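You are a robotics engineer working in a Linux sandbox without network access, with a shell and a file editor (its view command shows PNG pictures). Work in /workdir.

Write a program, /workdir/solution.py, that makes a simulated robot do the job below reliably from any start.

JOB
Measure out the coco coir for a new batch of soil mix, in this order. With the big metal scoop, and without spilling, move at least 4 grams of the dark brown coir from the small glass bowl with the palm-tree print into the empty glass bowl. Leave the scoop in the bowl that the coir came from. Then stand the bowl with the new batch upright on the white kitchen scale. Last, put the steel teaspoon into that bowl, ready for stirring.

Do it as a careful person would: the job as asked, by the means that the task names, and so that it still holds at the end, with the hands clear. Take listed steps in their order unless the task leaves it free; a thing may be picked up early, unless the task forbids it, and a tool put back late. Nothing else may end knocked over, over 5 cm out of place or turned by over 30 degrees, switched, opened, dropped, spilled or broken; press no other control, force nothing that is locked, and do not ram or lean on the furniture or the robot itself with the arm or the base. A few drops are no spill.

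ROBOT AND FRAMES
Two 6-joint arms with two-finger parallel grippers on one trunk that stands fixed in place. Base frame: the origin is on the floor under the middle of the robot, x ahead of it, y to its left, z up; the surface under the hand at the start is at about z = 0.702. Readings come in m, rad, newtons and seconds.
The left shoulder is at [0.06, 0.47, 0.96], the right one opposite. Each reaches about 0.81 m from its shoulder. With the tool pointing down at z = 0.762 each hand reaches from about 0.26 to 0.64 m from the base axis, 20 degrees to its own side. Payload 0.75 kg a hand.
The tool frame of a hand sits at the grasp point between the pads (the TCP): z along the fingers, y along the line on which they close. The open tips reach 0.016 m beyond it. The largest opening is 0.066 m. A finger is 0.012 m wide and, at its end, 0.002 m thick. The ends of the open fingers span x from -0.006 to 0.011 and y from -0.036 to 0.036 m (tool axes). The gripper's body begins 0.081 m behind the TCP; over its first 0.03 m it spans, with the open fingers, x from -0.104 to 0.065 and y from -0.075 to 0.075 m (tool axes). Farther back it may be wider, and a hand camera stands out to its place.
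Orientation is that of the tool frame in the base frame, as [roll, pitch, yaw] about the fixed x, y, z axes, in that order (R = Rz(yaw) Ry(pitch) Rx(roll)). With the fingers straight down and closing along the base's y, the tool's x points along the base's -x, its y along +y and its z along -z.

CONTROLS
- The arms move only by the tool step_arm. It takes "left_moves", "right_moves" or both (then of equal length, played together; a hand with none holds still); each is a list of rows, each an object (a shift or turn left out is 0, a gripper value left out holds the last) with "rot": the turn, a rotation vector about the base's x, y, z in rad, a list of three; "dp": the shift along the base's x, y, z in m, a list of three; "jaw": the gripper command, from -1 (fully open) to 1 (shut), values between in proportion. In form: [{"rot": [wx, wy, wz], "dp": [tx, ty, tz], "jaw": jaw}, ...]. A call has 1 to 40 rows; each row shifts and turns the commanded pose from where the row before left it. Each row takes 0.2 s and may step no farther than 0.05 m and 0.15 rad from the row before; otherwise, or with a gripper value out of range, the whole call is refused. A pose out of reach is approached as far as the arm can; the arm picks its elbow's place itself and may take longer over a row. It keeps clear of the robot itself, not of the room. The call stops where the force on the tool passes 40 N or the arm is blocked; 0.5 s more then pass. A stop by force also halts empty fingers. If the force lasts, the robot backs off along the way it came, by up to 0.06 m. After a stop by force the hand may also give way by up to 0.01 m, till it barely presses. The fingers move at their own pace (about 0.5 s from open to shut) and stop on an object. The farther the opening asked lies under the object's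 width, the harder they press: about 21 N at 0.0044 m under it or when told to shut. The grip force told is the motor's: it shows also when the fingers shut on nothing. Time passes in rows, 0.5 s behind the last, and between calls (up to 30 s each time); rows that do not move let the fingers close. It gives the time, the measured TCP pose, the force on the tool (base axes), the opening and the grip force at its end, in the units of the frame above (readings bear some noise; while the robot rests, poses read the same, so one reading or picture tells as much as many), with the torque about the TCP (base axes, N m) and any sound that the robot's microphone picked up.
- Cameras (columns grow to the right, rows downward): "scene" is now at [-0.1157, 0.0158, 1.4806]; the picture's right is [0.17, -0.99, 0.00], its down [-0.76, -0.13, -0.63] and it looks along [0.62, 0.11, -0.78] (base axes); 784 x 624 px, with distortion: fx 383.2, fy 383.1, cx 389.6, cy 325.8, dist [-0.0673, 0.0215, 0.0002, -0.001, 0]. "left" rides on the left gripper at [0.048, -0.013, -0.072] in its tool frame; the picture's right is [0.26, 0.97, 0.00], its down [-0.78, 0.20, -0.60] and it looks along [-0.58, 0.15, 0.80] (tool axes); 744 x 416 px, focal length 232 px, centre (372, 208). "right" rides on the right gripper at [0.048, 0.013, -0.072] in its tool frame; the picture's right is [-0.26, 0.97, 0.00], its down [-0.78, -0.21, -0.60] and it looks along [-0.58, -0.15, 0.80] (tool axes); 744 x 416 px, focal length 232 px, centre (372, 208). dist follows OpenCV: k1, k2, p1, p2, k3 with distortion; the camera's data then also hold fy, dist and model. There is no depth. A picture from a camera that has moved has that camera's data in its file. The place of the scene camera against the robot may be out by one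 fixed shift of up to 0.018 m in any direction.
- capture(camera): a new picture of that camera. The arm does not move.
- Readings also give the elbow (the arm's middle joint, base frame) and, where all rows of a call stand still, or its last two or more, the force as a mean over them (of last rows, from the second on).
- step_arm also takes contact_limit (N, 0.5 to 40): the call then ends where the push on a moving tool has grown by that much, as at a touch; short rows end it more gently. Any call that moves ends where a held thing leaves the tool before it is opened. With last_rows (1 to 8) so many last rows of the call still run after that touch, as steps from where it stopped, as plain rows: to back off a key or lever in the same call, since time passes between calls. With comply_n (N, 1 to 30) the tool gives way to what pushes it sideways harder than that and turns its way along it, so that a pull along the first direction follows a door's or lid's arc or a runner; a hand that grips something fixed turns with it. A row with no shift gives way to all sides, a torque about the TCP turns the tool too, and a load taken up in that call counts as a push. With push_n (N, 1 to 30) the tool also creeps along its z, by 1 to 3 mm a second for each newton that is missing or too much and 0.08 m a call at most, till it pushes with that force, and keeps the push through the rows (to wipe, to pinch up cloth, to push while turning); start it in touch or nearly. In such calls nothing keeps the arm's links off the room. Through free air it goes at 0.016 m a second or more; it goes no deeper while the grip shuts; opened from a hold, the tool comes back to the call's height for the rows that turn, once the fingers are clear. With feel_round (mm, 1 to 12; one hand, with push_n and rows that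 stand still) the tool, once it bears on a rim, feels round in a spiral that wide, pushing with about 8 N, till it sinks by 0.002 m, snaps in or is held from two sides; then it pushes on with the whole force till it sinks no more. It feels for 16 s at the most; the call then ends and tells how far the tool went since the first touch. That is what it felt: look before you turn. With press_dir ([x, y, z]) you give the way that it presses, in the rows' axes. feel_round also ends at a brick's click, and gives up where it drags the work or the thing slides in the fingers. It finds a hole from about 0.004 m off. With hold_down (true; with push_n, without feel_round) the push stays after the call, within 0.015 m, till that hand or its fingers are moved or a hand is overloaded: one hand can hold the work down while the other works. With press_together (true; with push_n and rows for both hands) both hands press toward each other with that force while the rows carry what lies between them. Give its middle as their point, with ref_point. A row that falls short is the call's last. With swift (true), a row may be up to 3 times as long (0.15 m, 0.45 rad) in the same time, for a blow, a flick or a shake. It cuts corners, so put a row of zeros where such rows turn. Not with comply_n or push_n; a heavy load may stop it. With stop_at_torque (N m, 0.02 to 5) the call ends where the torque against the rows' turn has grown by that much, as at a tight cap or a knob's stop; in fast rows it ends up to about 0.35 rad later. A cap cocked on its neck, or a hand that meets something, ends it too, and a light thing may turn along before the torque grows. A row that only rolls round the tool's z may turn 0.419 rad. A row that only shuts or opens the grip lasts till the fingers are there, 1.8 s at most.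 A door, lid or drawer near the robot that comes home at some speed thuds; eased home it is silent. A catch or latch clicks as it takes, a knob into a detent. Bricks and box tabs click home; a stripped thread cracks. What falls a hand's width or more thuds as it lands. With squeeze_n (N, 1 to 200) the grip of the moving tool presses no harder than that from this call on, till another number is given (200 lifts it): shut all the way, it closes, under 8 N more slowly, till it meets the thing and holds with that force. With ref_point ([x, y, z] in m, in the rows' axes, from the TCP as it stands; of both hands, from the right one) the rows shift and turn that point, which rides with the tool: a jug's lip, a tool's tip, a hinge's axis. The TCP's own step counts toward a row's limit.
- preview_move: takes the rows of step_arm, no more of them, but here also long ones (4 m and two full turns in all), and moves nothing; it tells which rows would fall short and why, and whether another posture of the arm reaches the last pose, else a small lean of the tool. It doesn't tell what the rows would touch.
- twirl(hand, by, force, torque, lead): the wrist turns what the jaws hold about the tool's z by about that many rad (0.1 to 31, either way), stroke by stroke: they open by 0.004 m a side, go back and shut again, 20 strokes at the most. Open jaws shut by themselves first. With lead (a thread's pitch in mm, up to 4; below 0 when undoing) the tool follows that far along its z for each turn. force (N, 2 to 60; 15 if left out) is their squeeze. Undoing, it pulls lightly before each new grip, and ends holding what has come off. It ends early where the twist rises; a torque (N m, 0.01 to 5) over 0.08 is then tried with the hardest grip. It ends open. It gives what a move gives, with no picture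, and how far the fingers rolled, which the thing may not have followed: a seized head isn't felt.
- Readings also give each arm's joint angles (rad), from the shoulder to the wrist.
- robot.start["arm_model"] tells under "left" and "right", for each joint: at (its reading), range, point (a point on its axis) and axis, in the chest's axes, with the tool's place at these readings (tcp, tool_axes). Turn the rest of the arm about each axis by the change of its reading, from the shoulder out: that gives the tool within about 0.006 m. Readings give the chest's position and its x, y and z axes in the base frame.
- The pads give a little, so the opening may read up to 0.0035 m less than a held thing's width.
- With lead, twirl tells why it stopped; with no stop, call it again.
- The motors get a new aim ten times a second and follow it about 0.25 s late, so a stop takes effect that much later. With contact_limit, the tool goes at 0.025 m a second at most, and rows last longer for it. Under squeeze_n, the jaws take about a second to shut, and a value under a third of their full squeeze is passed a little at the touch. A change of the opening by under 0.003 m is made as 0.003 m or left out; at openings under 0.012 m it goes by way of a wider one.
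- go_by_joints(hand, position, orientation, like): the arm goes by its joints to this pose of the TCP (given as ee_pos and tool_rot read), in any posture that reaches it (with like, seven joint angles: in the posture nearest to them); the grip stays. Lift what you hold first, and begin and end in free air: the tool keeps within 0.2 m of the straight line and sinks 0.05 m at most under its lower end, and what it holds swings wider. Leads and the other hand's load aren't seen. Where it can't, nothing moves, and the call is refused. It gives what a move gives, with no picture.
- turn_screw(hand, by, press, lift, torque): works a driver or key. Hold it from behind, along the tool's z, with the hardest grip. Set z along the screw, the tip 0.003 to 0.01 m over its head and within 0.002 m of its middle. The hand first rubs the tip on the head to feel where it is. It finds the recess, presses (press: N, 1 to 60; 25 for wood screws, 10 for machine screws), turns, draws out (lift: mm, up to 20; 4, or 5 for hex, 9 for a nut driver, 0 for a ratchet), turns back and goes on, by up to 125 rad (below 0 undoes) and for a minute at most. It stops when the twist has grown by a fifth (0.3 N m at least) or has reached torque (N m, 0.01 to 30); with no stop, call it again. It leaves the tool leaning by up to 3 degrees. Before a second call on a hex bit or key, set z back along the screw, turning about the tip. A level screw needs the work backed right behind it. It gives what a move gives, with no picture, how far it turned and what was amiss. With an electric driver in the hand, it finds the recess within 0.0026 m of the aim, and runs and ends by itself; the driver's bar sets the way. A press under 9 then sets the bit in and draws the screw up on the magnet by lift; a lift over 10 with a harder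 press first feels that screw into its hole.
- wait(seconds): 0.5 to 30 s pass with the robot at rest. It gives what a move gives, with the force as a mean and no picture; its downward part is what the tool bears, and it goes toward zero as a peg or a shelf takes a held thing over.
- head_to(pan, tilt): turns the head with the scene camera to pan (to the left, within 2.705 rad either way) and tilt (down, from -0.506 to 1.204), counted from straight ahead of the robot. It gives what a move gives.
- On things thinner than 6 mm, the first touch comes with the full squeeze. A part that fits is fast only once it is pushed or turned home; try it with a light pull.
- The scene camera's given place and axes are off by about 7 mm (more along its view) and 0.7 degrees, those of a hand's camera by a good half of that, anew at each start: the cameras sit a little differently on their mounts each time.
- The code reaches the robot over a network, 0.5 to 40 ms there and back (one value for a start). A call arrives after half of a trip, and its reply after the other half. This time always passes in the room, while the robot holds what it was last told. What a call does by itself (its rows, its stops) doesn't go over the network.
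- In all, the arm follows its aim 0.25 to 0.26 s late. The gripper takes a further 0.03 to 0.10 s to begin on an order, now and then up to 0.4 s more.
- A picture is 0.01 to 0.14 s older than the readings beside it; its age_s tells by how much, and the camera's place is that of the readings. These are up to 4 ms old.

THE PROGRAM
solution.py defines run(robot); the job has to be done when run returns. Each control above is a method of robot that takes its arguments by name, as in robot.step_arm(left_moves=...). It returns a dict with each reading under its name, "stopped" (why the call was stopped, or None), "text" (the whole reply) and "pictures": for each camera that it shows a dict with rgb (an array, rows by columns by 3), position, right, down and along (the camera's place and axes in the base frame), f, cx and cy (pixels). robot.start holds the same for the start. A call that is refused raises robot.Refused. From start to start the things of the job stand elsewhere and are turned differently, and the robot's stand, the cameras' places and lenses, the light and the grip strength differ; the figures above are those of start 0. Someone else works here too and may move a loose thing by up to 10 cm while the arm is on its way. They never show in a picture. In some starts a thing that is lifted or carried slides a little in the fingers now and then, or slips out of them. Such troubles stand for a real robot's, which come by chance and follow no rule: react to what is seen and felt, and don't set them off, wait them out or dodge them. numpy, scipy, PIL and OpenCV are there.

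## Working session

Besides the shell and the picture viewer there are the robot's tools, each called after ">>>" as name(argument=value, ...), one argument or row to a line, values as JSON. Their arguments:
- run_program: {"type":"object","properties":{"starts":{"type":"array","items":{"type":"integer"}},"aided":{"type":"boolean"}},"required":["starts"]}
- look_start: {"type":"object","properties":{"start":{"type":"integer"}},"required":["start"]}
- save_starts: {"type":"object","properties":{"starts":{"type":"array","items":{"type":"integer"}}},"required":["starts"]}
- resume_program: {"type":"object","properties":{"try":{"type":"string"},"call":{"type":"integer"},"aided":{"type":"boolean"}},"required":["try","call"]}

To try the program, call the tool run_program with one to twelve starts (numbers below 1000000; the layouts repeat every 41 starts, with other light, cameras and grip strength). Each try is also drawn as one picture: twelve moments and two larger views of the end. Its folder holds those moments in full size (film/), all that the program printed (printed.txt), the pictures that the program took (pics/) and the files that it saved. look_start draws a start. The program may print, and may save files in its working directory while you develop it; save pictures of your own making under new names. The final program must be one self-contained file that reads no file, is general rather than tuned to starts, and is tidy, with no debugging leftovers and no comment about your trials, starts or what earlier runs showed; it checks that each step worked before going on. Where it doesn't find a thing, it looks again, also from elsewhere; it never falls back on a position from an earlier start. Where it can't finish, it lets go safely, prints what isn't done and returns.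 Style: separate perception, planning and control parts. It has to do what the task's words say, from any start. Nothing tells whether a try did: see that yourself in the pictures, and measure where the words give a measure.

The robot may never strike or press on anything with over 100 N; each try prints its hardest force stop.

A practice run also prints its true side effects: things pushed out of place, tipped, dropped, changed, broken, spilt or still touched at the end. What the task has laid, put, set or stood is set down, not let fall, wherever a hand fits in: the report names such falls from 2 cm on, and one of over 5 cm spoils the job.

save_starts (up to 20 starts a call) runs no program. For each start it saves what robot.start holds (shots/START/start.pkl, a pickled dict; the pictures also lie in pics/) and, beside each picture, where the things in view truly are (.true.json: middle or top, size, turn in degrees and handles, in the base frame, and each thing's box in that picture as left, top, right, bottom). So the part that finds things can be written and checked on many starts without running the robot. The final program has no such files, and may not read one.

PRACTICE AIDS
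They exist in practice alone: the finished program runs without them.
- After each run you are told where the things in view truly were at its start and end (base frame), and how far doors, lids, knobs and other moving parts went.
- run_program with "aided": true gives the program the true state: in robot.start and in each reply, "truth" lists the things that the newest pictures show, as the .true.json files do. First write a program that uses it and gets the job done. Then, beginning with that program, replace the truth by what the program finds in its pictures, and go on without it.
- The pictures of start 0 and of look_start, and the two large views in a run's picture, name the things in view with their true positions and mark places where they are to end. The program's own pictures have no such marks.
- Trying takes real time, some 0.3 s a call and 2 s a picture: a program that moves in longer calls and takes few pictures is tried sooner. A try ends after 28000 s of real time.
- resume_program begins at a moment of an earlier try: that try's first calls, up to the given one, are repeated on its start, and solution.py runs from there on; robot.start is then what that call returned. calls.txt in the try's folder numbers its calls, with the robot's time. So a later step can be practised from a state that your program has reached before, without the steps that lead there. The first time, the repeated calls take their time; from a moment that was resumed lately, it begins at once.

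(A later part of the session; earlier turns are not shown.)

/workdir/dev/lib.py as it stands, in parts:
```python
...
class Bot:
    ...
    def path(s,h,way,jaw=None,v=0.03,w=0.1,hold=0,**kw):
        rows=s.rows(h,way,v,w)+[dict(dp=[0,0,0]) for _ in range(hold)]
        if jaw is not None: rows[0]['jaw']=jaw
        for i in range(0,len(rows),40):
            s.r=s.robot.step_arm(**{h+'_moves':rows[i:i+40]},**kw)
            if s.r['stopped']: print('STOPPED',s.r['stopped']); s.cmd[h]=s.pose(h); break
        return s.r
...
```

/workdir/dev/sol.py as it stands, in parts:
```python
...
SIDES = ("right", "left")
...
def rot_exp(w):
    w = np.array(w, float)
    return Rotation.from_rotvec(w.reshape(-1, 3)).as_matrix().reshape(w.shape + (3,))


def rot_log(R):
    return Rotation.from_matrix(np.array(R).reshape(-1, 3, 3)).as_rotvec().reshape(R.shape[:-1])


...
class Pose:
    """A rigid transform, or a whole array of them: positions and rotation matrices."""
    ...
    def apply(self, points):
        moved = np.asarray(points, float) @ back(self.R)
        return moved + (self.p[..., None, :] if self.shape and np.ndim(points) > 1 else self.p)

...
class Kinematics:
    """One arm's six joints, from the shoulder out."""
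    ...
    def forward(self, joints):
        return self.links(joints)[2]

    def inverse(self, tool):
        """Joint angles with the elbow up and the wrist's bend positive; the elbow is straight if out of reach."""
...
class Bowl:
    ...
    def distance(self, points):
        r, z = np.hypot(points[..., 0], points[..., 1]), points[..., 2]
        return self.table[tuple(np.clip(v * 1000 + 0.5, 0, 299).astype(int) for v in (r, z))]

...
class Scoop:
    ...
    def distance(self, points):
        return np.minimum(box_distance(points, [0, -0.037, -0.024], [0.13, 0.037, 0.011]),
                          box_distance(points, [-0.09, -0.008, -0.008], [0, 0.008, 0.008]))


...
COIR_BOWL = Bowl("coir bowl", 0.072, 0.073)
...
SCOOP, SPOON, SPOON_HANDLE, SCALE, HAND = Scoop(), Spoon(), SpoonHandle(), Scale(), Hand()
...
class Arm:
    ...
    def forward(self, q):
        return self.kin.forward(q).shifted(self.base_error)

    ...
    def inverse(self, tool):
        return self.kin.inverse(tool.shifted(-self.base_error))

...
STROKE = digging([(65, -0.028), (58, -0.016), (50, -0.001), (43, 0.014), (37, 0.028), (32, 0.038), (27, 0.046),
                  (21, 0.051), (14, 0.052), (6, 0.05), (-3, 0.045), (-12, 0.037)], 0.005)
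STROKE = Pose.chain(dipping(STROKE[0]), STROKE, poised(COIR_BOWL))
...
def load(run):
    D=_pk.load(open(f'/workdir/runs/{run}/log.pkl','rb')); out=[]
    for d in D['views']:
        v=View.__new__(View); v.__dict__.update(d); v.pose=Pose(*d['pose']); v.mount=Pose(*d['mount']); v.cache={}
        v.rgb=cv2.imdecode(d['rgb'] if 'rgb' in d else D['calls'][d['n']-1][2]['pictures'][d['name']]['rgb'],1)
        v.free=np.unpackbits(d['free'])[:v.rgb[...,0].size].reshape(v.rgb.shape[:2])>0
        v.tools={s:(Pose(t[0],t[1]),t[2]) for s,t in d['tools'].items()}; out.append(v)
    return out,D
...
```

```bash
cd /workdir; grep -v MOVED runs/019_start6/out.txt | tail -20 | cut -c1-200; cat > dev/d2.py <<'E'
from sol import *
for k in range(5,STROKE.shape[0]):
    T=STROKE[k]; X=T.apply(SCOOP.hull); d=COIR_BOWL.distance(X); near=SCOOP.hull[:,0]<0.09
    print(k,round(np.degrees(-np.arcsin(T.R[2,0]))),'tip',(T.apply(SCOOP.TIP)*1000).round(),'gap nose',d[~near].min(),'body',d[near].min(), 'at',X[near][d[near].argmin()]*1000,SCOOP.hull[near][d[near].argmin()]*1000)
E
cd dev; python3 d2.py
```

```text
   held scoop open 0.014 F [ 4.  4. -7.] hold [-17   0  -6] ypr[  -2   -3 -162] ([0.41, -0.064, 0.831], 13)
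   #8 locate coir bowl v22-25 [ 458 -123  701] ypr[0 0 0] ev 0.34/139 other 0.09/102 moved [0 1 0] 0deg 0.2s
0 plan pitch 9 tip [ 17.  -0. 105.] | read-plan tip [  4.  -6. -13.] pitch -1.0 | true-read mid [-1.  3. -4.] pitch 2.0 | bowl [ 0.  0. 36.] 0 F [-3. 19. -8.]
1 plan pitch 27 tip [ 3. -0. 88.] | read-plan tip [  7. -16. -17.] pitch -1.4 | true-read mid [-1.  2. -3.] pitch 2.0 | bowl [ 0.  0. 36.] 0 F [-1. 13. -8.]
2 plan pitch 46 tip [-12.  -0.  73.] | read-plan tip [  6. -15. -14.] pitch -1.6 | true-read mid [-2.  2. -3.] pitch 2.5 | bowl [ 0.  0. 36.] 0 F [ -3. -17.   2.]
3 plan pitch 65 tip [-28.  -0.  62.] | read-plan tip [  4. -18. -16.] pitch -1.8 | true-read mid [-2.  2. -2.] pitch 2.0 | bowl [ 0.  0. 36.] 0 F [ -5. -17.   3.]
4 plan pitch 65 tip [-28.  -0.  37.] | read-plan tip [  3. -18. -17.] pitch -1.4 | true-read mid [-2.  2. -2.] pitch 2.2 | bowl [ 0.  0. 36.] 0 F [1. 3. 4.]
5 plan pitch 65 tip [-28.  -0.  12.] | read-plan tip [  2. -17.  -7.] pitch -0.9 | true-read mid [-2.  2. -2.] pitch 0.8 | bowl [ 0.  0. 36.] 0 F [-2. -6. 12.]
6 plan pitch 58 tip [-16.  -0.  10.] | read-plan tip [ -1. -15.  -5.] pitch -0.7 | true-read mid [-2.  2. -2.] pitch 0.5 | bowl [ 0.  0. 36.] 0 F [ 2. 15.  0.]
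7 plan pitch 50 tip [-1. -0.  8.] | read-plan tip [  1. -13.  -4.] pitch -1.0 | true-read mid [-1.  2. -2.] pitch 0.2 | bowl [ 0.  0. 36.] 0 F [ 2. 16.  1.]
8 plan pitch 43 tip [14. -0. 11.] | read-plan tip [  4. -14.  -7.] pitch -1.1 | true-read mid [-1.  2. -3.] pitch 0.2 | bowl [ 0.  0. 36.] 0 F [ 3. 18. -2.]
9 plan pitch 37 tip [28. -0. 12.] | read-plan tip [  3. -13.  -5.] pitch -1.2 | true-read mid [-1.  3. -3.] pitch -0.5 | bowl [-1. -1. 37.] 2 F [ 1. 17. -3.]
10 plan pitch 32 tip [38. -0. 18.] | read-plan tip [  2. -12.  -5.] pitch -0.6 | true-read mid [-1.  2. -3.] pitch 1.0 | bowl [-1. -1. 37.] 1 F [ 0. 17. -2.]
11 plan pitch 27 tip [46. -0. 25.] | read-plan tip [  1. -11.  -3.] pitch -0.7 | true-read mid [-2.  2. -4.] pitch 4.3 | bowl [-1. -1. 37.] 1 F [ 1. 16.  0.]
12 plan pitch 21 tip [51. -0. 37.] | read-plan tip [ 2. -9. -4.] pitch -0.4 | true-read mid [-2.  3. -7.] pitch 9.7 | bowl [-1.  0. 38.] 2 F [ 0. 16. -1.]
13 plan pitch 14 tip [52. -0. 53.] | read-plan tip [ 2. -9. -6.] pitch -0.4 | true-read mid [-1.  3. -8.] pitch 11.8 | bowl [-4. -1. 40.] 5 F [ 0.  6. -4.]
14 plan pitch 6 tip [50. -0. 70.] | read-plan tip [ 4. -3. -1.] pitch -0.5 | true-read mid [-1.  3. -9.] pitch 13.3 | bowl [-1.  1. 37.] 2 F [  2. -11.   4.]
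15 plan pitch -3 tip [45. -0. 88.] | read-plan tip [ 2. -4. -5.] pitch 0.1 | true-read mid [ 1.  4. -9.] pitch 14.1 | bowl [-5. -1. 41.] 8 F [  4. -16.   5.]
16 plan pitch -12 tip [ 37.  -0. 106.] | read-plan tip [ 1. -1. -5.] pitch 0.2 | true-read mid [ 1.  3. -9.] pitch 14.5 | bowl [-6.  1. 42.] 9 F [  5. -16.   5.]
17 plan pitch -10 tip [ 28.  -0. 124.] | read-plan tip [  0.  -4. -14.] pitch -0.2 | true-read mid [ 1.  3. -9.] pitch 14.6 | bowl [ 0.  0. 36.] 0 F [ -0.   0. -10.]
5 65 tip [-28.   0.  37.] gap nose 0.018973665961010275 body 0.017 at [-54.085   0.     81.111] [ 80.   0. -24.]
6 65 tip [-28.   0.  12.] gap nose 0.006 body 0.007071067811865475 at [-62.908  -9.158  78.477] [ 56.     -9.158 -22.544]
7 58 tip [-16.   0.  10.] gap nose 0.004 body 0.007071067811865475 at [-63.788   0.     78.   ] [ 48.      0.    -23.487]
8 50 tip [-1.  0.  8.] gap nose 0.002 body 0.006324555320336759 at [-62.788   0.     74.946] [ 40.    0.  -23.3]
9 43 tip [14.  0. 11.] gap nose 0.005 body 0.007071067811865475 at [-64.098   0.     78.   ] [ 28.     0.   -23.06]
10 37 tip [28.  0. 12.] gap nose 0.006 body 0.005830951894845301 at [-66.142   0.     78.   ] [ 16.     0.   -22.82]
11 32 tip [38.  0. 18.] gap nose 0.009848857801796104 body 0.006403124237432848 at [-64.9   0.   78. ] [ 12.     0.   -22.74]
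12 27 tip [46.  0. 25.] gap nose 0.007211102550927978 body 0.006403124237432848 at [-65.255   0.     78.   ] [  8.     0.   -22.66]
13 21 tip [51.  0. 37.] gap nose 0.007615773105863909 body 0.006403124237432848 at [-65.142   0.     78.   ] [  8.     0.   -22.66]
14 14 tip [52.  0. 53.] gap nose 0.013 body 0.00608276253029822 at [-68.232   0.     79.045] [  8.     0.   -22.66]
15 6 tip [50.  0. 70.] gap nose 0.018 body 0.005 at [-68.739   0.     78.498] [ 12.     0.   -22.74]
16 -3 tip [45.  0. 88.] gap nose 0.028301943396169812 body 0.005 at [-69.642   0.     78.129] [ 16.     0.   -22.82]
17 -12 tip [ 37.   0. 106.] gap nose 0.045967379738244815 body 0.005830951894845301 at [-74.693   0.     78.   ] [ 16.     0.   -22.82]
18 -10 tip [ 28.   0. 124.] gap nose 0.06370243323453194 body 0.028442925306655785 at [-76.647   0.    101.228] [ 24.     0.   -22.98]
```

```bash
cd /workdir; export OMP_NUM_THREADS=1 OPENBLAS_NUM_THREADS=1; cat > dev/jl.py <<'E'
# joint logs: commanded joint path per call and the reading at its end
from sol import *; import pickle
def jlog(run,upto=None):
    D=pickle.load(open(f'/workdir/runs/{run}/log.pkl','rb')); st=D['start']; kin={s:Kinematics(s,st) for s in SIDES}
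    rp=lambda r,s:Pose(r[s+'_ee_pos'],Rotation.from_euler('xyz',r[s+'_tool_rot']).as_matrix())
    aim={s:rp(st,s) for s in SIDES}; out={s:[] for s in SIDES}
    for n,(name,kw,r) in enumerate(D['calls'][:upto],1):
        if name!='step_arm': continue
        s='left' if 'left_moves' in kw else 'right'; path=[kin[s].inverse(aim[s])]
        for row in kw[s+'_moves']:
            aim[s]=Pose(aim[s].p+row.get('dp',0),rot_exp(row.get('rot',[0,0,0]))@aim[s].R); path.append(kin[s].inverse(aim[s]))
        out[s].append(dict(n=n,path=np.array(path),q=kin[s].inverse(rp(r,s)),raw=np.delete(r[s+'_joint angles'],2),F=np.array(r[s+'_contact_force']),M=np.array(r[s+'_ft_torque']),stopped=r['stopped'],t=r['clock'],open=r[s+'_opening']))
        if r['stopped']: aim[s]=rp(r,s)
    return out,kin
if __name__=='__main__':
    L,kin=jlog(sys.argv[1]); prev=None
    for e in L[sys.argv[2]]:
        if int(sys.argv[3])<=e['n']<=int(sys.argv[4]): print(e['n'],len(e['path'])-1,'q',e['q'].round(2),'dcmd',((e['path'][-1]-e['path'][0])*1000).round(),'last',((e['path'][-1]-e['path'][-2])*1000).round(),'read-cmd',((e['q']-e['path'][-1])*1000).round())
E
cd dev; python3 jl.py 019_start6 right 64 112
```

```text
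Traceback (most recent call last):
  File "/workdir/dev/jl.py", line 16, in <module>
    L,kin=jlog(sys.argv[1]); prev=None
               ^^^
NameError: name 'sys' is not defined. Did you forget to import 'sys'?
```

```bash
cd /workdir/dev; export OMP_NUM_THREADS=1 OPENBLAS_NUM_THREADS=1; sed -i 's/import pickle$/import pickle,sys/' jl.py; python3 jl.py 019_start6 right 64 112
```

```text
64 1 q [ 1.01  0.56  1.79 -0.14  0.74 -0.52] dcmd [ 10.   4. -21. -22. -18.  28.] last [ 10.   4. -21. -22. -18.  28.] read-cmd [-12. -17.   8.  37.  27. -46.]
68 3 q [ 1.01  0.6   1.83 -0.15  0.64 -0.49] dcmd [-15.  51.  35. -14. -92.  22.] last [ -5.  18.   5.  -5. -30.   8.] read-cmd [ -4. -23.   5.  38.  17. -40.]
69 1 q [ 1.    0.6   1.82 -0.15  0.64 -0.5 ] dcmd [  8.   2. -23. -10.  15.   7.] last [  8.   2. -23. -10.  15.   7.] read-cmd [-13. -23.  17.  49.  11. -51.]
70 4 q [ 1.    0.67  1.81 -0.17  0.58 -0.48] dcmd [-10.  66. -13. -11. -64.   8.] last [ -3.  17.  -4.  -3. -13.   2.] read-cmd [ -4. -23.  20.  37.  14. -42.]
71 2 q [ 1.    0.67  1.8  -0.17  0.58 -0.48] dcmd [0. 0. 0. 0. 0. 0.] last [0. 0. 0. 0. 0. 0.] read-cmd [ -4. -22.  19.  36.  11. -40.]
72 2 q [ 0.98  0.66  1.85 -0.17  0.56 -0.51] dcmd [-19. -53.  60.  -4. -24. -20.] last [ -9.  -9.  21.  -2. -12.  -8.] read-cmd [ -6.  19.   3.  49.  17. -49.]
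73 2 q [ 0.98  0.66  1.85 -0.17  0.56 -0.5 ] dcmd [0. 0. 0. 0. 0. 0.] last [0. 0. 0. 0. 0. 0.] read-cmd [ -5.  16.   8.  44.  15. -46.]
74 3 q [ 0.98  0.59  1.86 -0.15  0.63 -0.53] dcmd [ -3. -72.  17.  30.  75. -34.] last [ -1. -24.   5.   7.  22. -11.] read-cmd [ -9.  22.   0.  36.  12. -39.]
75 18 q [ 1.02  0.68  1.43 -0.32  0.84 -1.14] dcmd [  37.  116. -425. -165.  174. -617.] last [-13.  56.  -5.  -9. -52.   5.] read-cmd [ -3.  -4.  -7.  34.  44. -36.]
76 1 q [ 1.01  0.68  1.44 -0.3   0.81 -1.16] dcmd [  0. -44.  30.   9. -21. -10.] last [  0. -44.  30.   9. -21. -10.] read-cmd [ -7.  42. -25.  40.  42. -39.]
77 1 q [ 1.02  0.66  1.46 -0.31  0.81 -1.15] dcmd [  8. -20.  11. -14.  -1.  13.] last [  8. -20.  11. -14.  -1.  13.] read-cmd [-11.  43. -20.  45.  37. -46.]
78 1 q [ 1.02  0.66  1.45 -0.32  0.82 -1.15] dcmd [ -0.  -3. -20.  -2.  15.   2.] last [ -0.  -3. -20.  -2.  15.   2.] read-cmd [ -8.  42.  -8.  40.  33. -43.]
89 3 q [ 1.06  0.65  1.48 -0.42  0.77 -1.  ] dcmd [  46.   26.   42. -119.  -58.  167.] last [ 15.  13.   7. -41. -13.  57.] read-cmd [-11.   8. -19.  60.  39. -62.]
90 1 q [ 1.07  0.65  1.47 -0.42  0.77 -0.99] dcmd [ -0.  13. -20.  -0.   1.   0.] last [ -0.  13. -20.  -0.   1.   0.] read-cmd [ -9.  -4.  -7.  55.  38. -56.]
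91 1 q [ 1.07  0.66  1.48 -0.42  0.77 -0.99] dcmd [-2. 12. 20.  0.  1. -0.] last [-2. 12. 20.  0.  1. -0.] read-cmd [ -7.  -8. -21.  52.  37. -53.]
92 1 q [ 1.06  0.67  1.48 -0.43  0.77 -0.99] dcmd [ -7.   4. -19.  -0.   1.   0.] last [ -7.   4. -19.  -0.   1.   0.] read-cmd [ -2.  -4.  -4.  49.  35. -49.]
93 5 q [ 0.95  0.6   1.52  0.03  0.71 -1.33] dcmd [-112. -113.   59.  493.  -66. -376.] last [-23. -14.   6. 103.  -2. -78.] read-cmd [ -2.  43. -22.  16.  45. -21.]
94 5 q [ 0.81  0.57  1.54  0.51  0.8  -1.7 ] dcmd [-139.  -36.   20.  503.   87. -392.] last [-27.  -2.   1.  92.  27. -69.] read-cmd [ -4.  43. -18.  -9.  45.   8.]
95 5 q [ 0.67  0.59  1.53  0.88  0.98 -1.96] dcmd [-147.   66.  -27.  384.  195. -271.] last [-27.  11. -10.  65.  45. -40.] read-cmd [  0.  -1.  -1. -18.  31.  15.]
96 5 q [ 0.54  0.69  1.48  1.15  1.22 -2.09] dcmd [-132.  101.  -45.  266.  251. -139.] last [-23.  23. -12.  46.  52. -17.] read-cmd [  2.   0.  -6. -22.  25.  25.]
97 3 q [ 0.54  0.74  1.49  1.17  1.2  -2.16] dcmd [ -0.  49.  19.  18. -31. -54.] last [ -0.  17.   4.   6.  -6. -18.] read-cmd [ -0.   1. -15. -13.  35.  13.]
98 5 q [ 0.54  0.77  1.49  1.19  1.19 -2.19] dcmd [ -0.  52.  -4.  18. -17. -52.] last [ -0.  11.  -3.   4.  -3. -10.] read-cmd [ -2. -17. -11.  -9.  39.  32.]
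99 4 q [ 0.57  0.74  1.51  1.12  1.1  -2.18] dcmd [  40.  -67.   31.  -86. -102.   27.] last [  9.  -8.   6. -20. -26.   6.] read-cmd [ -2.  16. -21.  -2.  49.  15.]
100 4 q [ 0.62  0.71  1.54  1.02  0.98 -2.15] dcmd [  40.  -27.   22.  -98. -115.   35.] last [ 11.  -6.   5. -26. -29.  11.] read-cmd [ -1.  12. -18.  -4.  44.  12.]
101 4 q [ 0.65  0.7   1.55  0.91  0.89 -2.1 ] dcmd [  34.  -22.   14. -104.  -93.   52.] last [  9.  -5.   3. -27. -23.  15.] read-cmd [ -5.  22. -20. -10.  48.  11.]
102 3 q [ 0.67  0.68  1.57  0.81  0.81 -2.05] dcmd [ 27.  -9.   9. -99. -77.  53.] last [  9.  -3.   3. -34. -25.  19.] read-cmd [ -3.  16. -14.  -7.  43.   8.]
103 3 q [ 0.7   0.67  1.57  0.72  0.76 -1.98] dcmd [  26.  -14.    7. -100.  -56.   68.] last [  9.  -4.   2. -35. -18.  24.] read-cmd [ -5.  17. -16.   5.  49.   2.]
104 3 q [ 0.73  0.66  1.58  0.61  0.7  -1.89] dcmd [  30.  -11.    5. -113.  -52.   85.] last [ 10.  -3.   2. -39. -16.  30.] read-cmd [ -2.  14. -15.   3.  46.  10.]
105 3 q [ 0.77  0.65  1.57  0.46  0.66 -1.77] dcmd [  45.  -13.    4. -160.  -50.  134.] last [ 15.  -4.   1. -56. -15.  48.] read-cmd [ -6.  19. -20.  15.  54.  -7.]
106 4 q [ 0.83  0.64  1.58  0.26  0.62 -1.6 ] dcmd [  61.   -8.   -8. -216.  -36.  194.] last [ 15.  -1.  -4. -56.  -6.  51.] read-cmd [ -8.  21.  -9.  28.  54. -26.]
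107 4 q [ 0.9   0.64  1.56 -0.    0.62 -1.37] dcmd [  72.   35.  -25. -264.    1.  240.] last [ 18.  15.  -4. -66.   8.  60.] read-cmd [-11. -12.  -5.  31.  46. -34.]
108 4 q [ 0.98  0.67  1.54 -0.26  0.65 -1.14] dcmd [  79.   33.  -27. -279.   50.  249.] last [ 19.   8.  -8. -66.  16.  58.] read-cmd [-13. -15.   2.  55.  29. -56.]
109 4 q [ 1.05  0.72  1.49 -0.49  0.73 -0.95] dcmd [  74.   44.  -41. -228.   85.  195.] last [ 18.  13. -12. -52.  25.  43.] read-cmd [-11. -16.  -0.  57.  23. -63.]
110 6 q [ 1.06  0.69  1.48 -0.42  0.77 -0.99] dcmd [  6. -80. -12.  74.  37. -56.] last [ 1. -7. -2. 11.  6. -8.] read-cmd [ -8.  40.  -6.  48.  32. -47.]
```

```bash
cd /workdir/dev; export OMP_NUM_THREADS=1 OPENBLAS_NUM_THREADS=1; cat > d3.py <<'E'
from jl import *
L,kin=jlog(sys.argv[1]); s=sys.argv[2]
for e in L[s][::int(sys.argv[3])]:
    A=kin[s].forward(e['path'][-1]); R=kin[s].forward(e['q'])
    print(e['n'],len(e['path'])-1,'q',e['q'].round(2),'dp',((R.p-A.p)*1000).round(),'base',(rot_log(R.R@A.R.T)*1000).round(),'tool',(rot_log(A.R.T@R.R)*1000).round(),'raw-ik',((e['raw']-e['q'])*1000).round(),e['stopped'] or '')
E
python3 d3.py 019_start6 right 2
```

```text
1 13 q [-0.17 -0.34  1.88  0.02  1.52 -0.02] dp [ 4. -1.  2.] base [20. 14.  6.] tool [-19.  17.  -4.] raw-ik [ 1.  2. -1. -1.  2. -0.] 
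7 10 q [ 0.28 -0.52  2.6   0.91  0.73 -0.71] dp [-0. -2.  4.] base [14. 12.  6.] tool [-17.   6.   7.] raw-ik [ 2.  1. -3. -3.  0.  4.] 
13 8 q [0.7  0.7  1.12 0.7  1.39 0.2 ] dp [-2. -6.  3.] base [-4.  4. -3.] tool [1. 2. 6.] raw-ik [-1.  2. -3. -0.  2.  0.] 
19 20 q [ 0.9   0.73  0.96  0.01  1.06 -1.51] dp [-3. -4. -0.] base [-29.  31.   1.] tool [-43.  -3.   2.] raw-ik [-0.  1. -1.  0. -0. -0.] 
25 32 q [0.89 0.   1.59 0.01 1.71 0.59] dp [ 2.  0. -6.] base [-14.  22.   6.] tool [ 8. 24. -7.] raw-ik [-0.  1. -0. -1.  1.  1.] 
55 12 q [ 0.86  0.52  1.49 -0.    1.48 -0.17] dp [-3. -3.  6.] base [  9.  13. -12.] tool [-19.  -2.   6.] raw-ik [-0.  1. -3.  0.  2.  0.] 
62 2 q [ 1.09  0.56  1.47 -0.1   1.33  1.7 ] dp [-1. -4.  5.] base [-10. -10.   8.] tool [  2. -15.  -5.] raw-ik [-1.  2. -1.  2. -2. -3.] 
64 1 q [ 1.01  0.56  1.79 -0.14  0.74 -0.52] dp [-3. -6.  5.] base [-9. 29.  4.] tool [-30.   6.  -5.] raw-ik [-0.  3. -3.  1.  1. -3.] 
69 1 q [ 1.    0.6   1.82 -0.15  0.64 -0.5 ] dp [-3. -5.  6.] base [ 6. 28. -0.] tool [-27.  -7.   2.] raw-ik [ 0.  1. -3. -2.  2.  0.] 
71 2 q [ 1.    0.67  1.8  -0.17  0.58 -0.48] dp [-5. -4.  5.] base [-1. 21.  6.] tool [-21.  -1.  -5.] raw-ik [-1.  2. -1. -1.  1.  0.] 
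73 2 q [ 0.98  0.66  1.85 -0.17  0.56 -0.5 ] dp [-8. -8. -9.] base [-26.  40.   3.] tool [-42.  23.  -6.] raw-ik [ 1.  2. -1. -1.  1.  1.] 
75 18 q [ 1.02  0.68  1.43 -0.32  0.84 -1.14] dp [-4. -5.  1.] base [-26.  32.   1.] tool [-40.  -5.  -7.] raw-ik [-0.  1. -1. -0.  1. -3.] 
77 1 q [ 1.02  0.66  1.46 -0.31  0.81 -1.15] dp [ -3.  -7. -20.] base [-48.  53.  -1.] tool [-70.  -6. -10.] raw-ik [ 0.  2. -1. -1. -0. -2.] 
89 3 q [ 1.06  0.65  1.48 -0.42  0.77 -1.  ] dp [-1. -4. -3.] base [-26.  41.  -0.] tool [-47. -10.  -5.] raw-ik [ 1.  2. -3. -0.  1. -1.] 
91 1 q [ 1.07  0.66  1.48 -0.42  0.77 -0.99] dp [-1. -0.  7.] base [-9. 28. -0.] tool [-26. -13.  -1.] raw-ik [-1.  1. -2. -1.  1. -0.] 
93 5 q [ 0.95  0.6   1.52  0.03  0.71 -1.33] dp [ -4.  -4. -19.] base [-49.  44.  10.] tool [-66.   7.  -6.] raw-ik [-1.  2. -3.  0.  1. -1.] 
95 5 q [ 0.67  0.59  1.53  0.88  0.98 -1.96] dp [-5. -3. -0.] base [-16.  22.  19.] tool [-33.   1.   4.] raw-ik [-1.  3. -2. -2. -0.  0.] 
97 3 q [ 0.54  0.74  1.49  1.17  1.2  -2.16] dp [-3. -0.  5.] base [ 4. 15. 27.] tool [-28. -11.  -4.] raw-ik [ 1.  1. -1. -1.  1.  1.] 
99 4 q [ 0.57  0.74  1.51  1.12  1.1  -2.18] dp [-4.  1.  1.] base [ 8. 39. 24.] tool [-36. -27.  11.] raw-ik [-0.  1.  1. -1. -3. -1.] 
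101 4 q [ 0.65  0.7   1.55  0.91  0.89 -2.1 ] dp [-4. -2. -5.] base [-8. 41. 22.] tool [-43. -17.   9.] raw-ik [ 1.  1. -2. -2. -0.  1.] 
103 3 q [ 0.7   0.67  1.57  0.72  0.76 -1.98] dp [-5. -1. -4.] base [-6. 46. 15.] tool [-42. -22.  11.] raw-ik [ 1.  0. -2. -2.  1.  1.] 
105 3 q [ 0.77  0.65  1.57  0.46  0.66 -1.77] dp [-5. -2. -6.] base [-15.  49.  10.] tool [-48. -18.  10.] raw-ik [-1.  1. -1.  1. -1. -4.] 
107 4 q [ 0.9   0.64  1.56 -0.    0.62 -1.37] dp [-1. -5.  5.] base [-16.  28.   2.] tool [-32.  -7.   2.] raw-ik [-1.  1. -0.  2. -0. -3.] 
109 4 q [ 1.05  0.72  1.49 -0.49  0.73 -0.95] dp [-1. -4.  5.] base [-10.  32.   2.] tool [-29. -16.  -4.] raw-ik [ 1.  1.  1. -3.  1.  2.] 
```

```bash
cd /workdir/dev; export OMP_NUM_THREADS=1 OPENBLAS_NUM_THREADS=1; cat > d4.py <<'E'
from jl import *
for s in SIDES:
  print(s)
  for run in sys.argv[1:]:
    L,kin=jlog(run,54); out=[]
    for e in L[s][:10]:
        A=kin[s].forward(e['path'][-1]); R=kin[s].forward(e['q']); out.append(' '.join(f'{x:3.0f}' for x in rot_log(A.R.T@R.R)*1000))
    print(run[4:].ljust(7),' |'.join(out))
for run in sys.argv[1:3]:
    L,kin=jlog(run,54)
    for e in L['right'][:10]: print(e['q'].round(2),((e['q']-e['path'][-1])*1000).round(),np.sign(e['path'][-1]-e['path'][-2]))
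E
python3 d4.py 018_start0 018_start6 018_start2 018_start3 018_start4 018_start5
```

```text
right
start0  -18  17  -0 |-39  -6  15 |-18   8  -0 |-28  -6  -6 | -3   6   5 |  7  16 -23 |-42  -7   3 |-41 -22 -17 |  9  21  -6 |-18  19  -2
start6  -19  17  -4 |-31  -4  15 |-17   6   7 |-29  -6  -7 |  1   2   6 |  1  10 -18 |-43  -3   2 |-39 -22 -20 |  8  24  -7 |-15  20  -6
start2  -13  14  -6 |-33 -12  14 |-12   3   1 |-25 -11  -4 |  8   3   9 |  3  10 -15 |-41  -8   1 |-34 -25 -15 | 13  16  -9 |-11  12  -5
start3  -16  14  -9 |-20 -10   8 |-12   6   0 |-20  -8  -6 |  3  -1  11 | -4   3  -9 |-39 -10   3 |-36 -23 -18 |  7  17  -6 |-14  15  -5
start4  -17  12  -2 |-29 -10   7 |-12   7   1 |-29  -4  -7 |  0   4   8 | -7  10  -9 |-42 -12   1 |-37 -25 -15 | 11  19 -11 |-15  12  -6
start5  -18  10  -2 |-28  -4   9 |-12   7  -1 |-26  -4  -3 |  4   2   6 |  2  15 -14 |-44 -12   1 |-32 -20 -16 |  9  16  -6 |-16  13  -5
left
start0   13  11   2 | 24  -7  -4 | 17   5   2 | 25  -4   8 | -2   4  -8 |  6   9  14 | 41 -10  -2 | 30 -21  15 |-10  20   5 | 16  12   3
start6    9   5   7 | 24 -10  -7 | 11   1   1 | 26  -5   7 | -4   4 -10 |  1  -2   8 | 35 -10   3 | 36 -24  17 |-15  16   7 | 11  14   5
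start2   20  12  -1 | 32 -10 -16 | 13   5  -2 | 28  -5   1 |  3   1  -8 |  7   8  12 | 39 -11  -7 | 39 -24  11 | -9  15   7 | 18  10   4
start3   19  19   0 | 33  -5  -7 | 12   4  -3 | 31  -8  10 | -2   2  -6 |  1  11  13 | 41 -13   1 | 37 -23  19 |-11  21  11 | 15  13   7
start4   14   8   4 | 34  -8 -15 | 12   4  -3 | 22  -6   7 | -6   6  -9 |-12  16  23 | 37 -11  -3 | 32 -22  14 |-11  16   7 |  8  14   6
start5   18  12   4 | 27  -1 -10 | 16   6  -2 | 28  -3   4 |  0   9  -9 | -0  14  16 | 49  -5  -0 | 37 -19  14 |-10  23  10 | 15  15   1
[-0.16 -0.35  1.88  0.02  1.52 -0.01] [ -7.  21. -26.  18.  21.  -8.] [-1. -1.  1. -1. -1. -1.]
[-0.11  0.12  1.89  0.5   1.15 -1.79] [-10.   0. -17.  -8.  58.  16.] [ 1.  1.  1.  1. -1. -1.]
[ 0.27 -0.52  2.6   0.91  0.74 -0.72] [-35.   1. -13.   6.  49. -24.] [ 1. -1.  1.  1. -1.  1.]
[ 0.39  0.5   1.2  -0.18  1.91 -0.21] [-13. -18.  12.  24.   3. -10.] [ 1.  1. -1. -1.  1.  1.]
[0.69 0.7  1.13 0.71 1.39 0.19] [ -8. -21.  35.   5.  -1. -10.] [ 1.  1. -1.  1. -1.  1.]
[ 1.1   0.71  1.03 -0.59  1.38  1.2 ] [ -3. -12.  44.   9. -16.  -9.] [ 1. -1. -1. -1.  1.  1.]
[ 0.89  0.72  0.97  0.02  1.05 -1.51] [ -3.   6. -20.  13.  56.  -6.] [-1.  0.  0.  1. -1. -1.]
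[ 1.39  0.12  1.77 -0.68  1.64 -1.53] [-10.  35. -38.  20.  36. -25.] [ 1. -1.  1. -1.  1. -1.]
[ 0.89 -0.01  1.6   0.01  1.71  0.59] [ -5.  11.   5.   4.   7. -11.] [-1. -1. -1.  1.  1.  1.]
[-0.17 -0.35  1.88  0.02  1.52 -0.02] [-15.  17. -25.  20.  27. -19.] [-1. -1.  1.  1. -1. -1.]
[-0.17 -0.34  1.88  0.02  1.52 -0.02] [-14.  23. -28.  20.  21. -20.] [-1. -1.  1. -1. -1. -1.]
[-0.11  0.11  1.89  0.5   1.15 -1.78] [ -8.  -2. -17.  -8.  52.  19.] [ 1.  1. -1.  1. -1. -1.]
[ 0.28 -0.52  2.6   0.91  0.73 -0.71] [-27.  -2.  -9.   7.  41. -11.] [ 1. -1.  1.  1. -1.  1.]
[ 0.39  0.51  1.19 -0.18  1.91 -0.21] [-11.  -8.  -3.  25.   8. -10.] [ 1.  1. -1. -1.  1.  1.]
[0.7  0.7  1.12 0.7  1.39 0.2 ] [ -6. -21.  29.  -1.   0.  -3.] [ 1.  1. -1.  1. -1.  1.]
[ 1.1   0.71  1.03 -0.6   1.38  1.2 ] [ -1. -11.  37.   6. -18.  -6.] [ 1. -1. -1. -1. -1.  1.]
[ 0.9   0.73  0.96  0.01  1.06 -1.51] [ -2.  10. -30.   8.  62.  -4.] [-1.  0.  0.  1. -1. -1.]
[ 1.39  0.12  1.77 -0.69  1.64 -1.54] [-16.  38. -43.  18.  32. -33.] [ 1. -1.  1. -1.  1. -1.]
[0.89 0.   1.59 0.01 1.71 0.59] [ -7.  21.  -4.   7.   7. -13.] [-1. -1. -1.  1.  1.  1.]
[-0.16 -0.35  1.89  0.02  1.52 -0.02] [ -6.  19. -21.  15.  22. -13.] [-1. -1.  1. -1. -1. -1.]
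```

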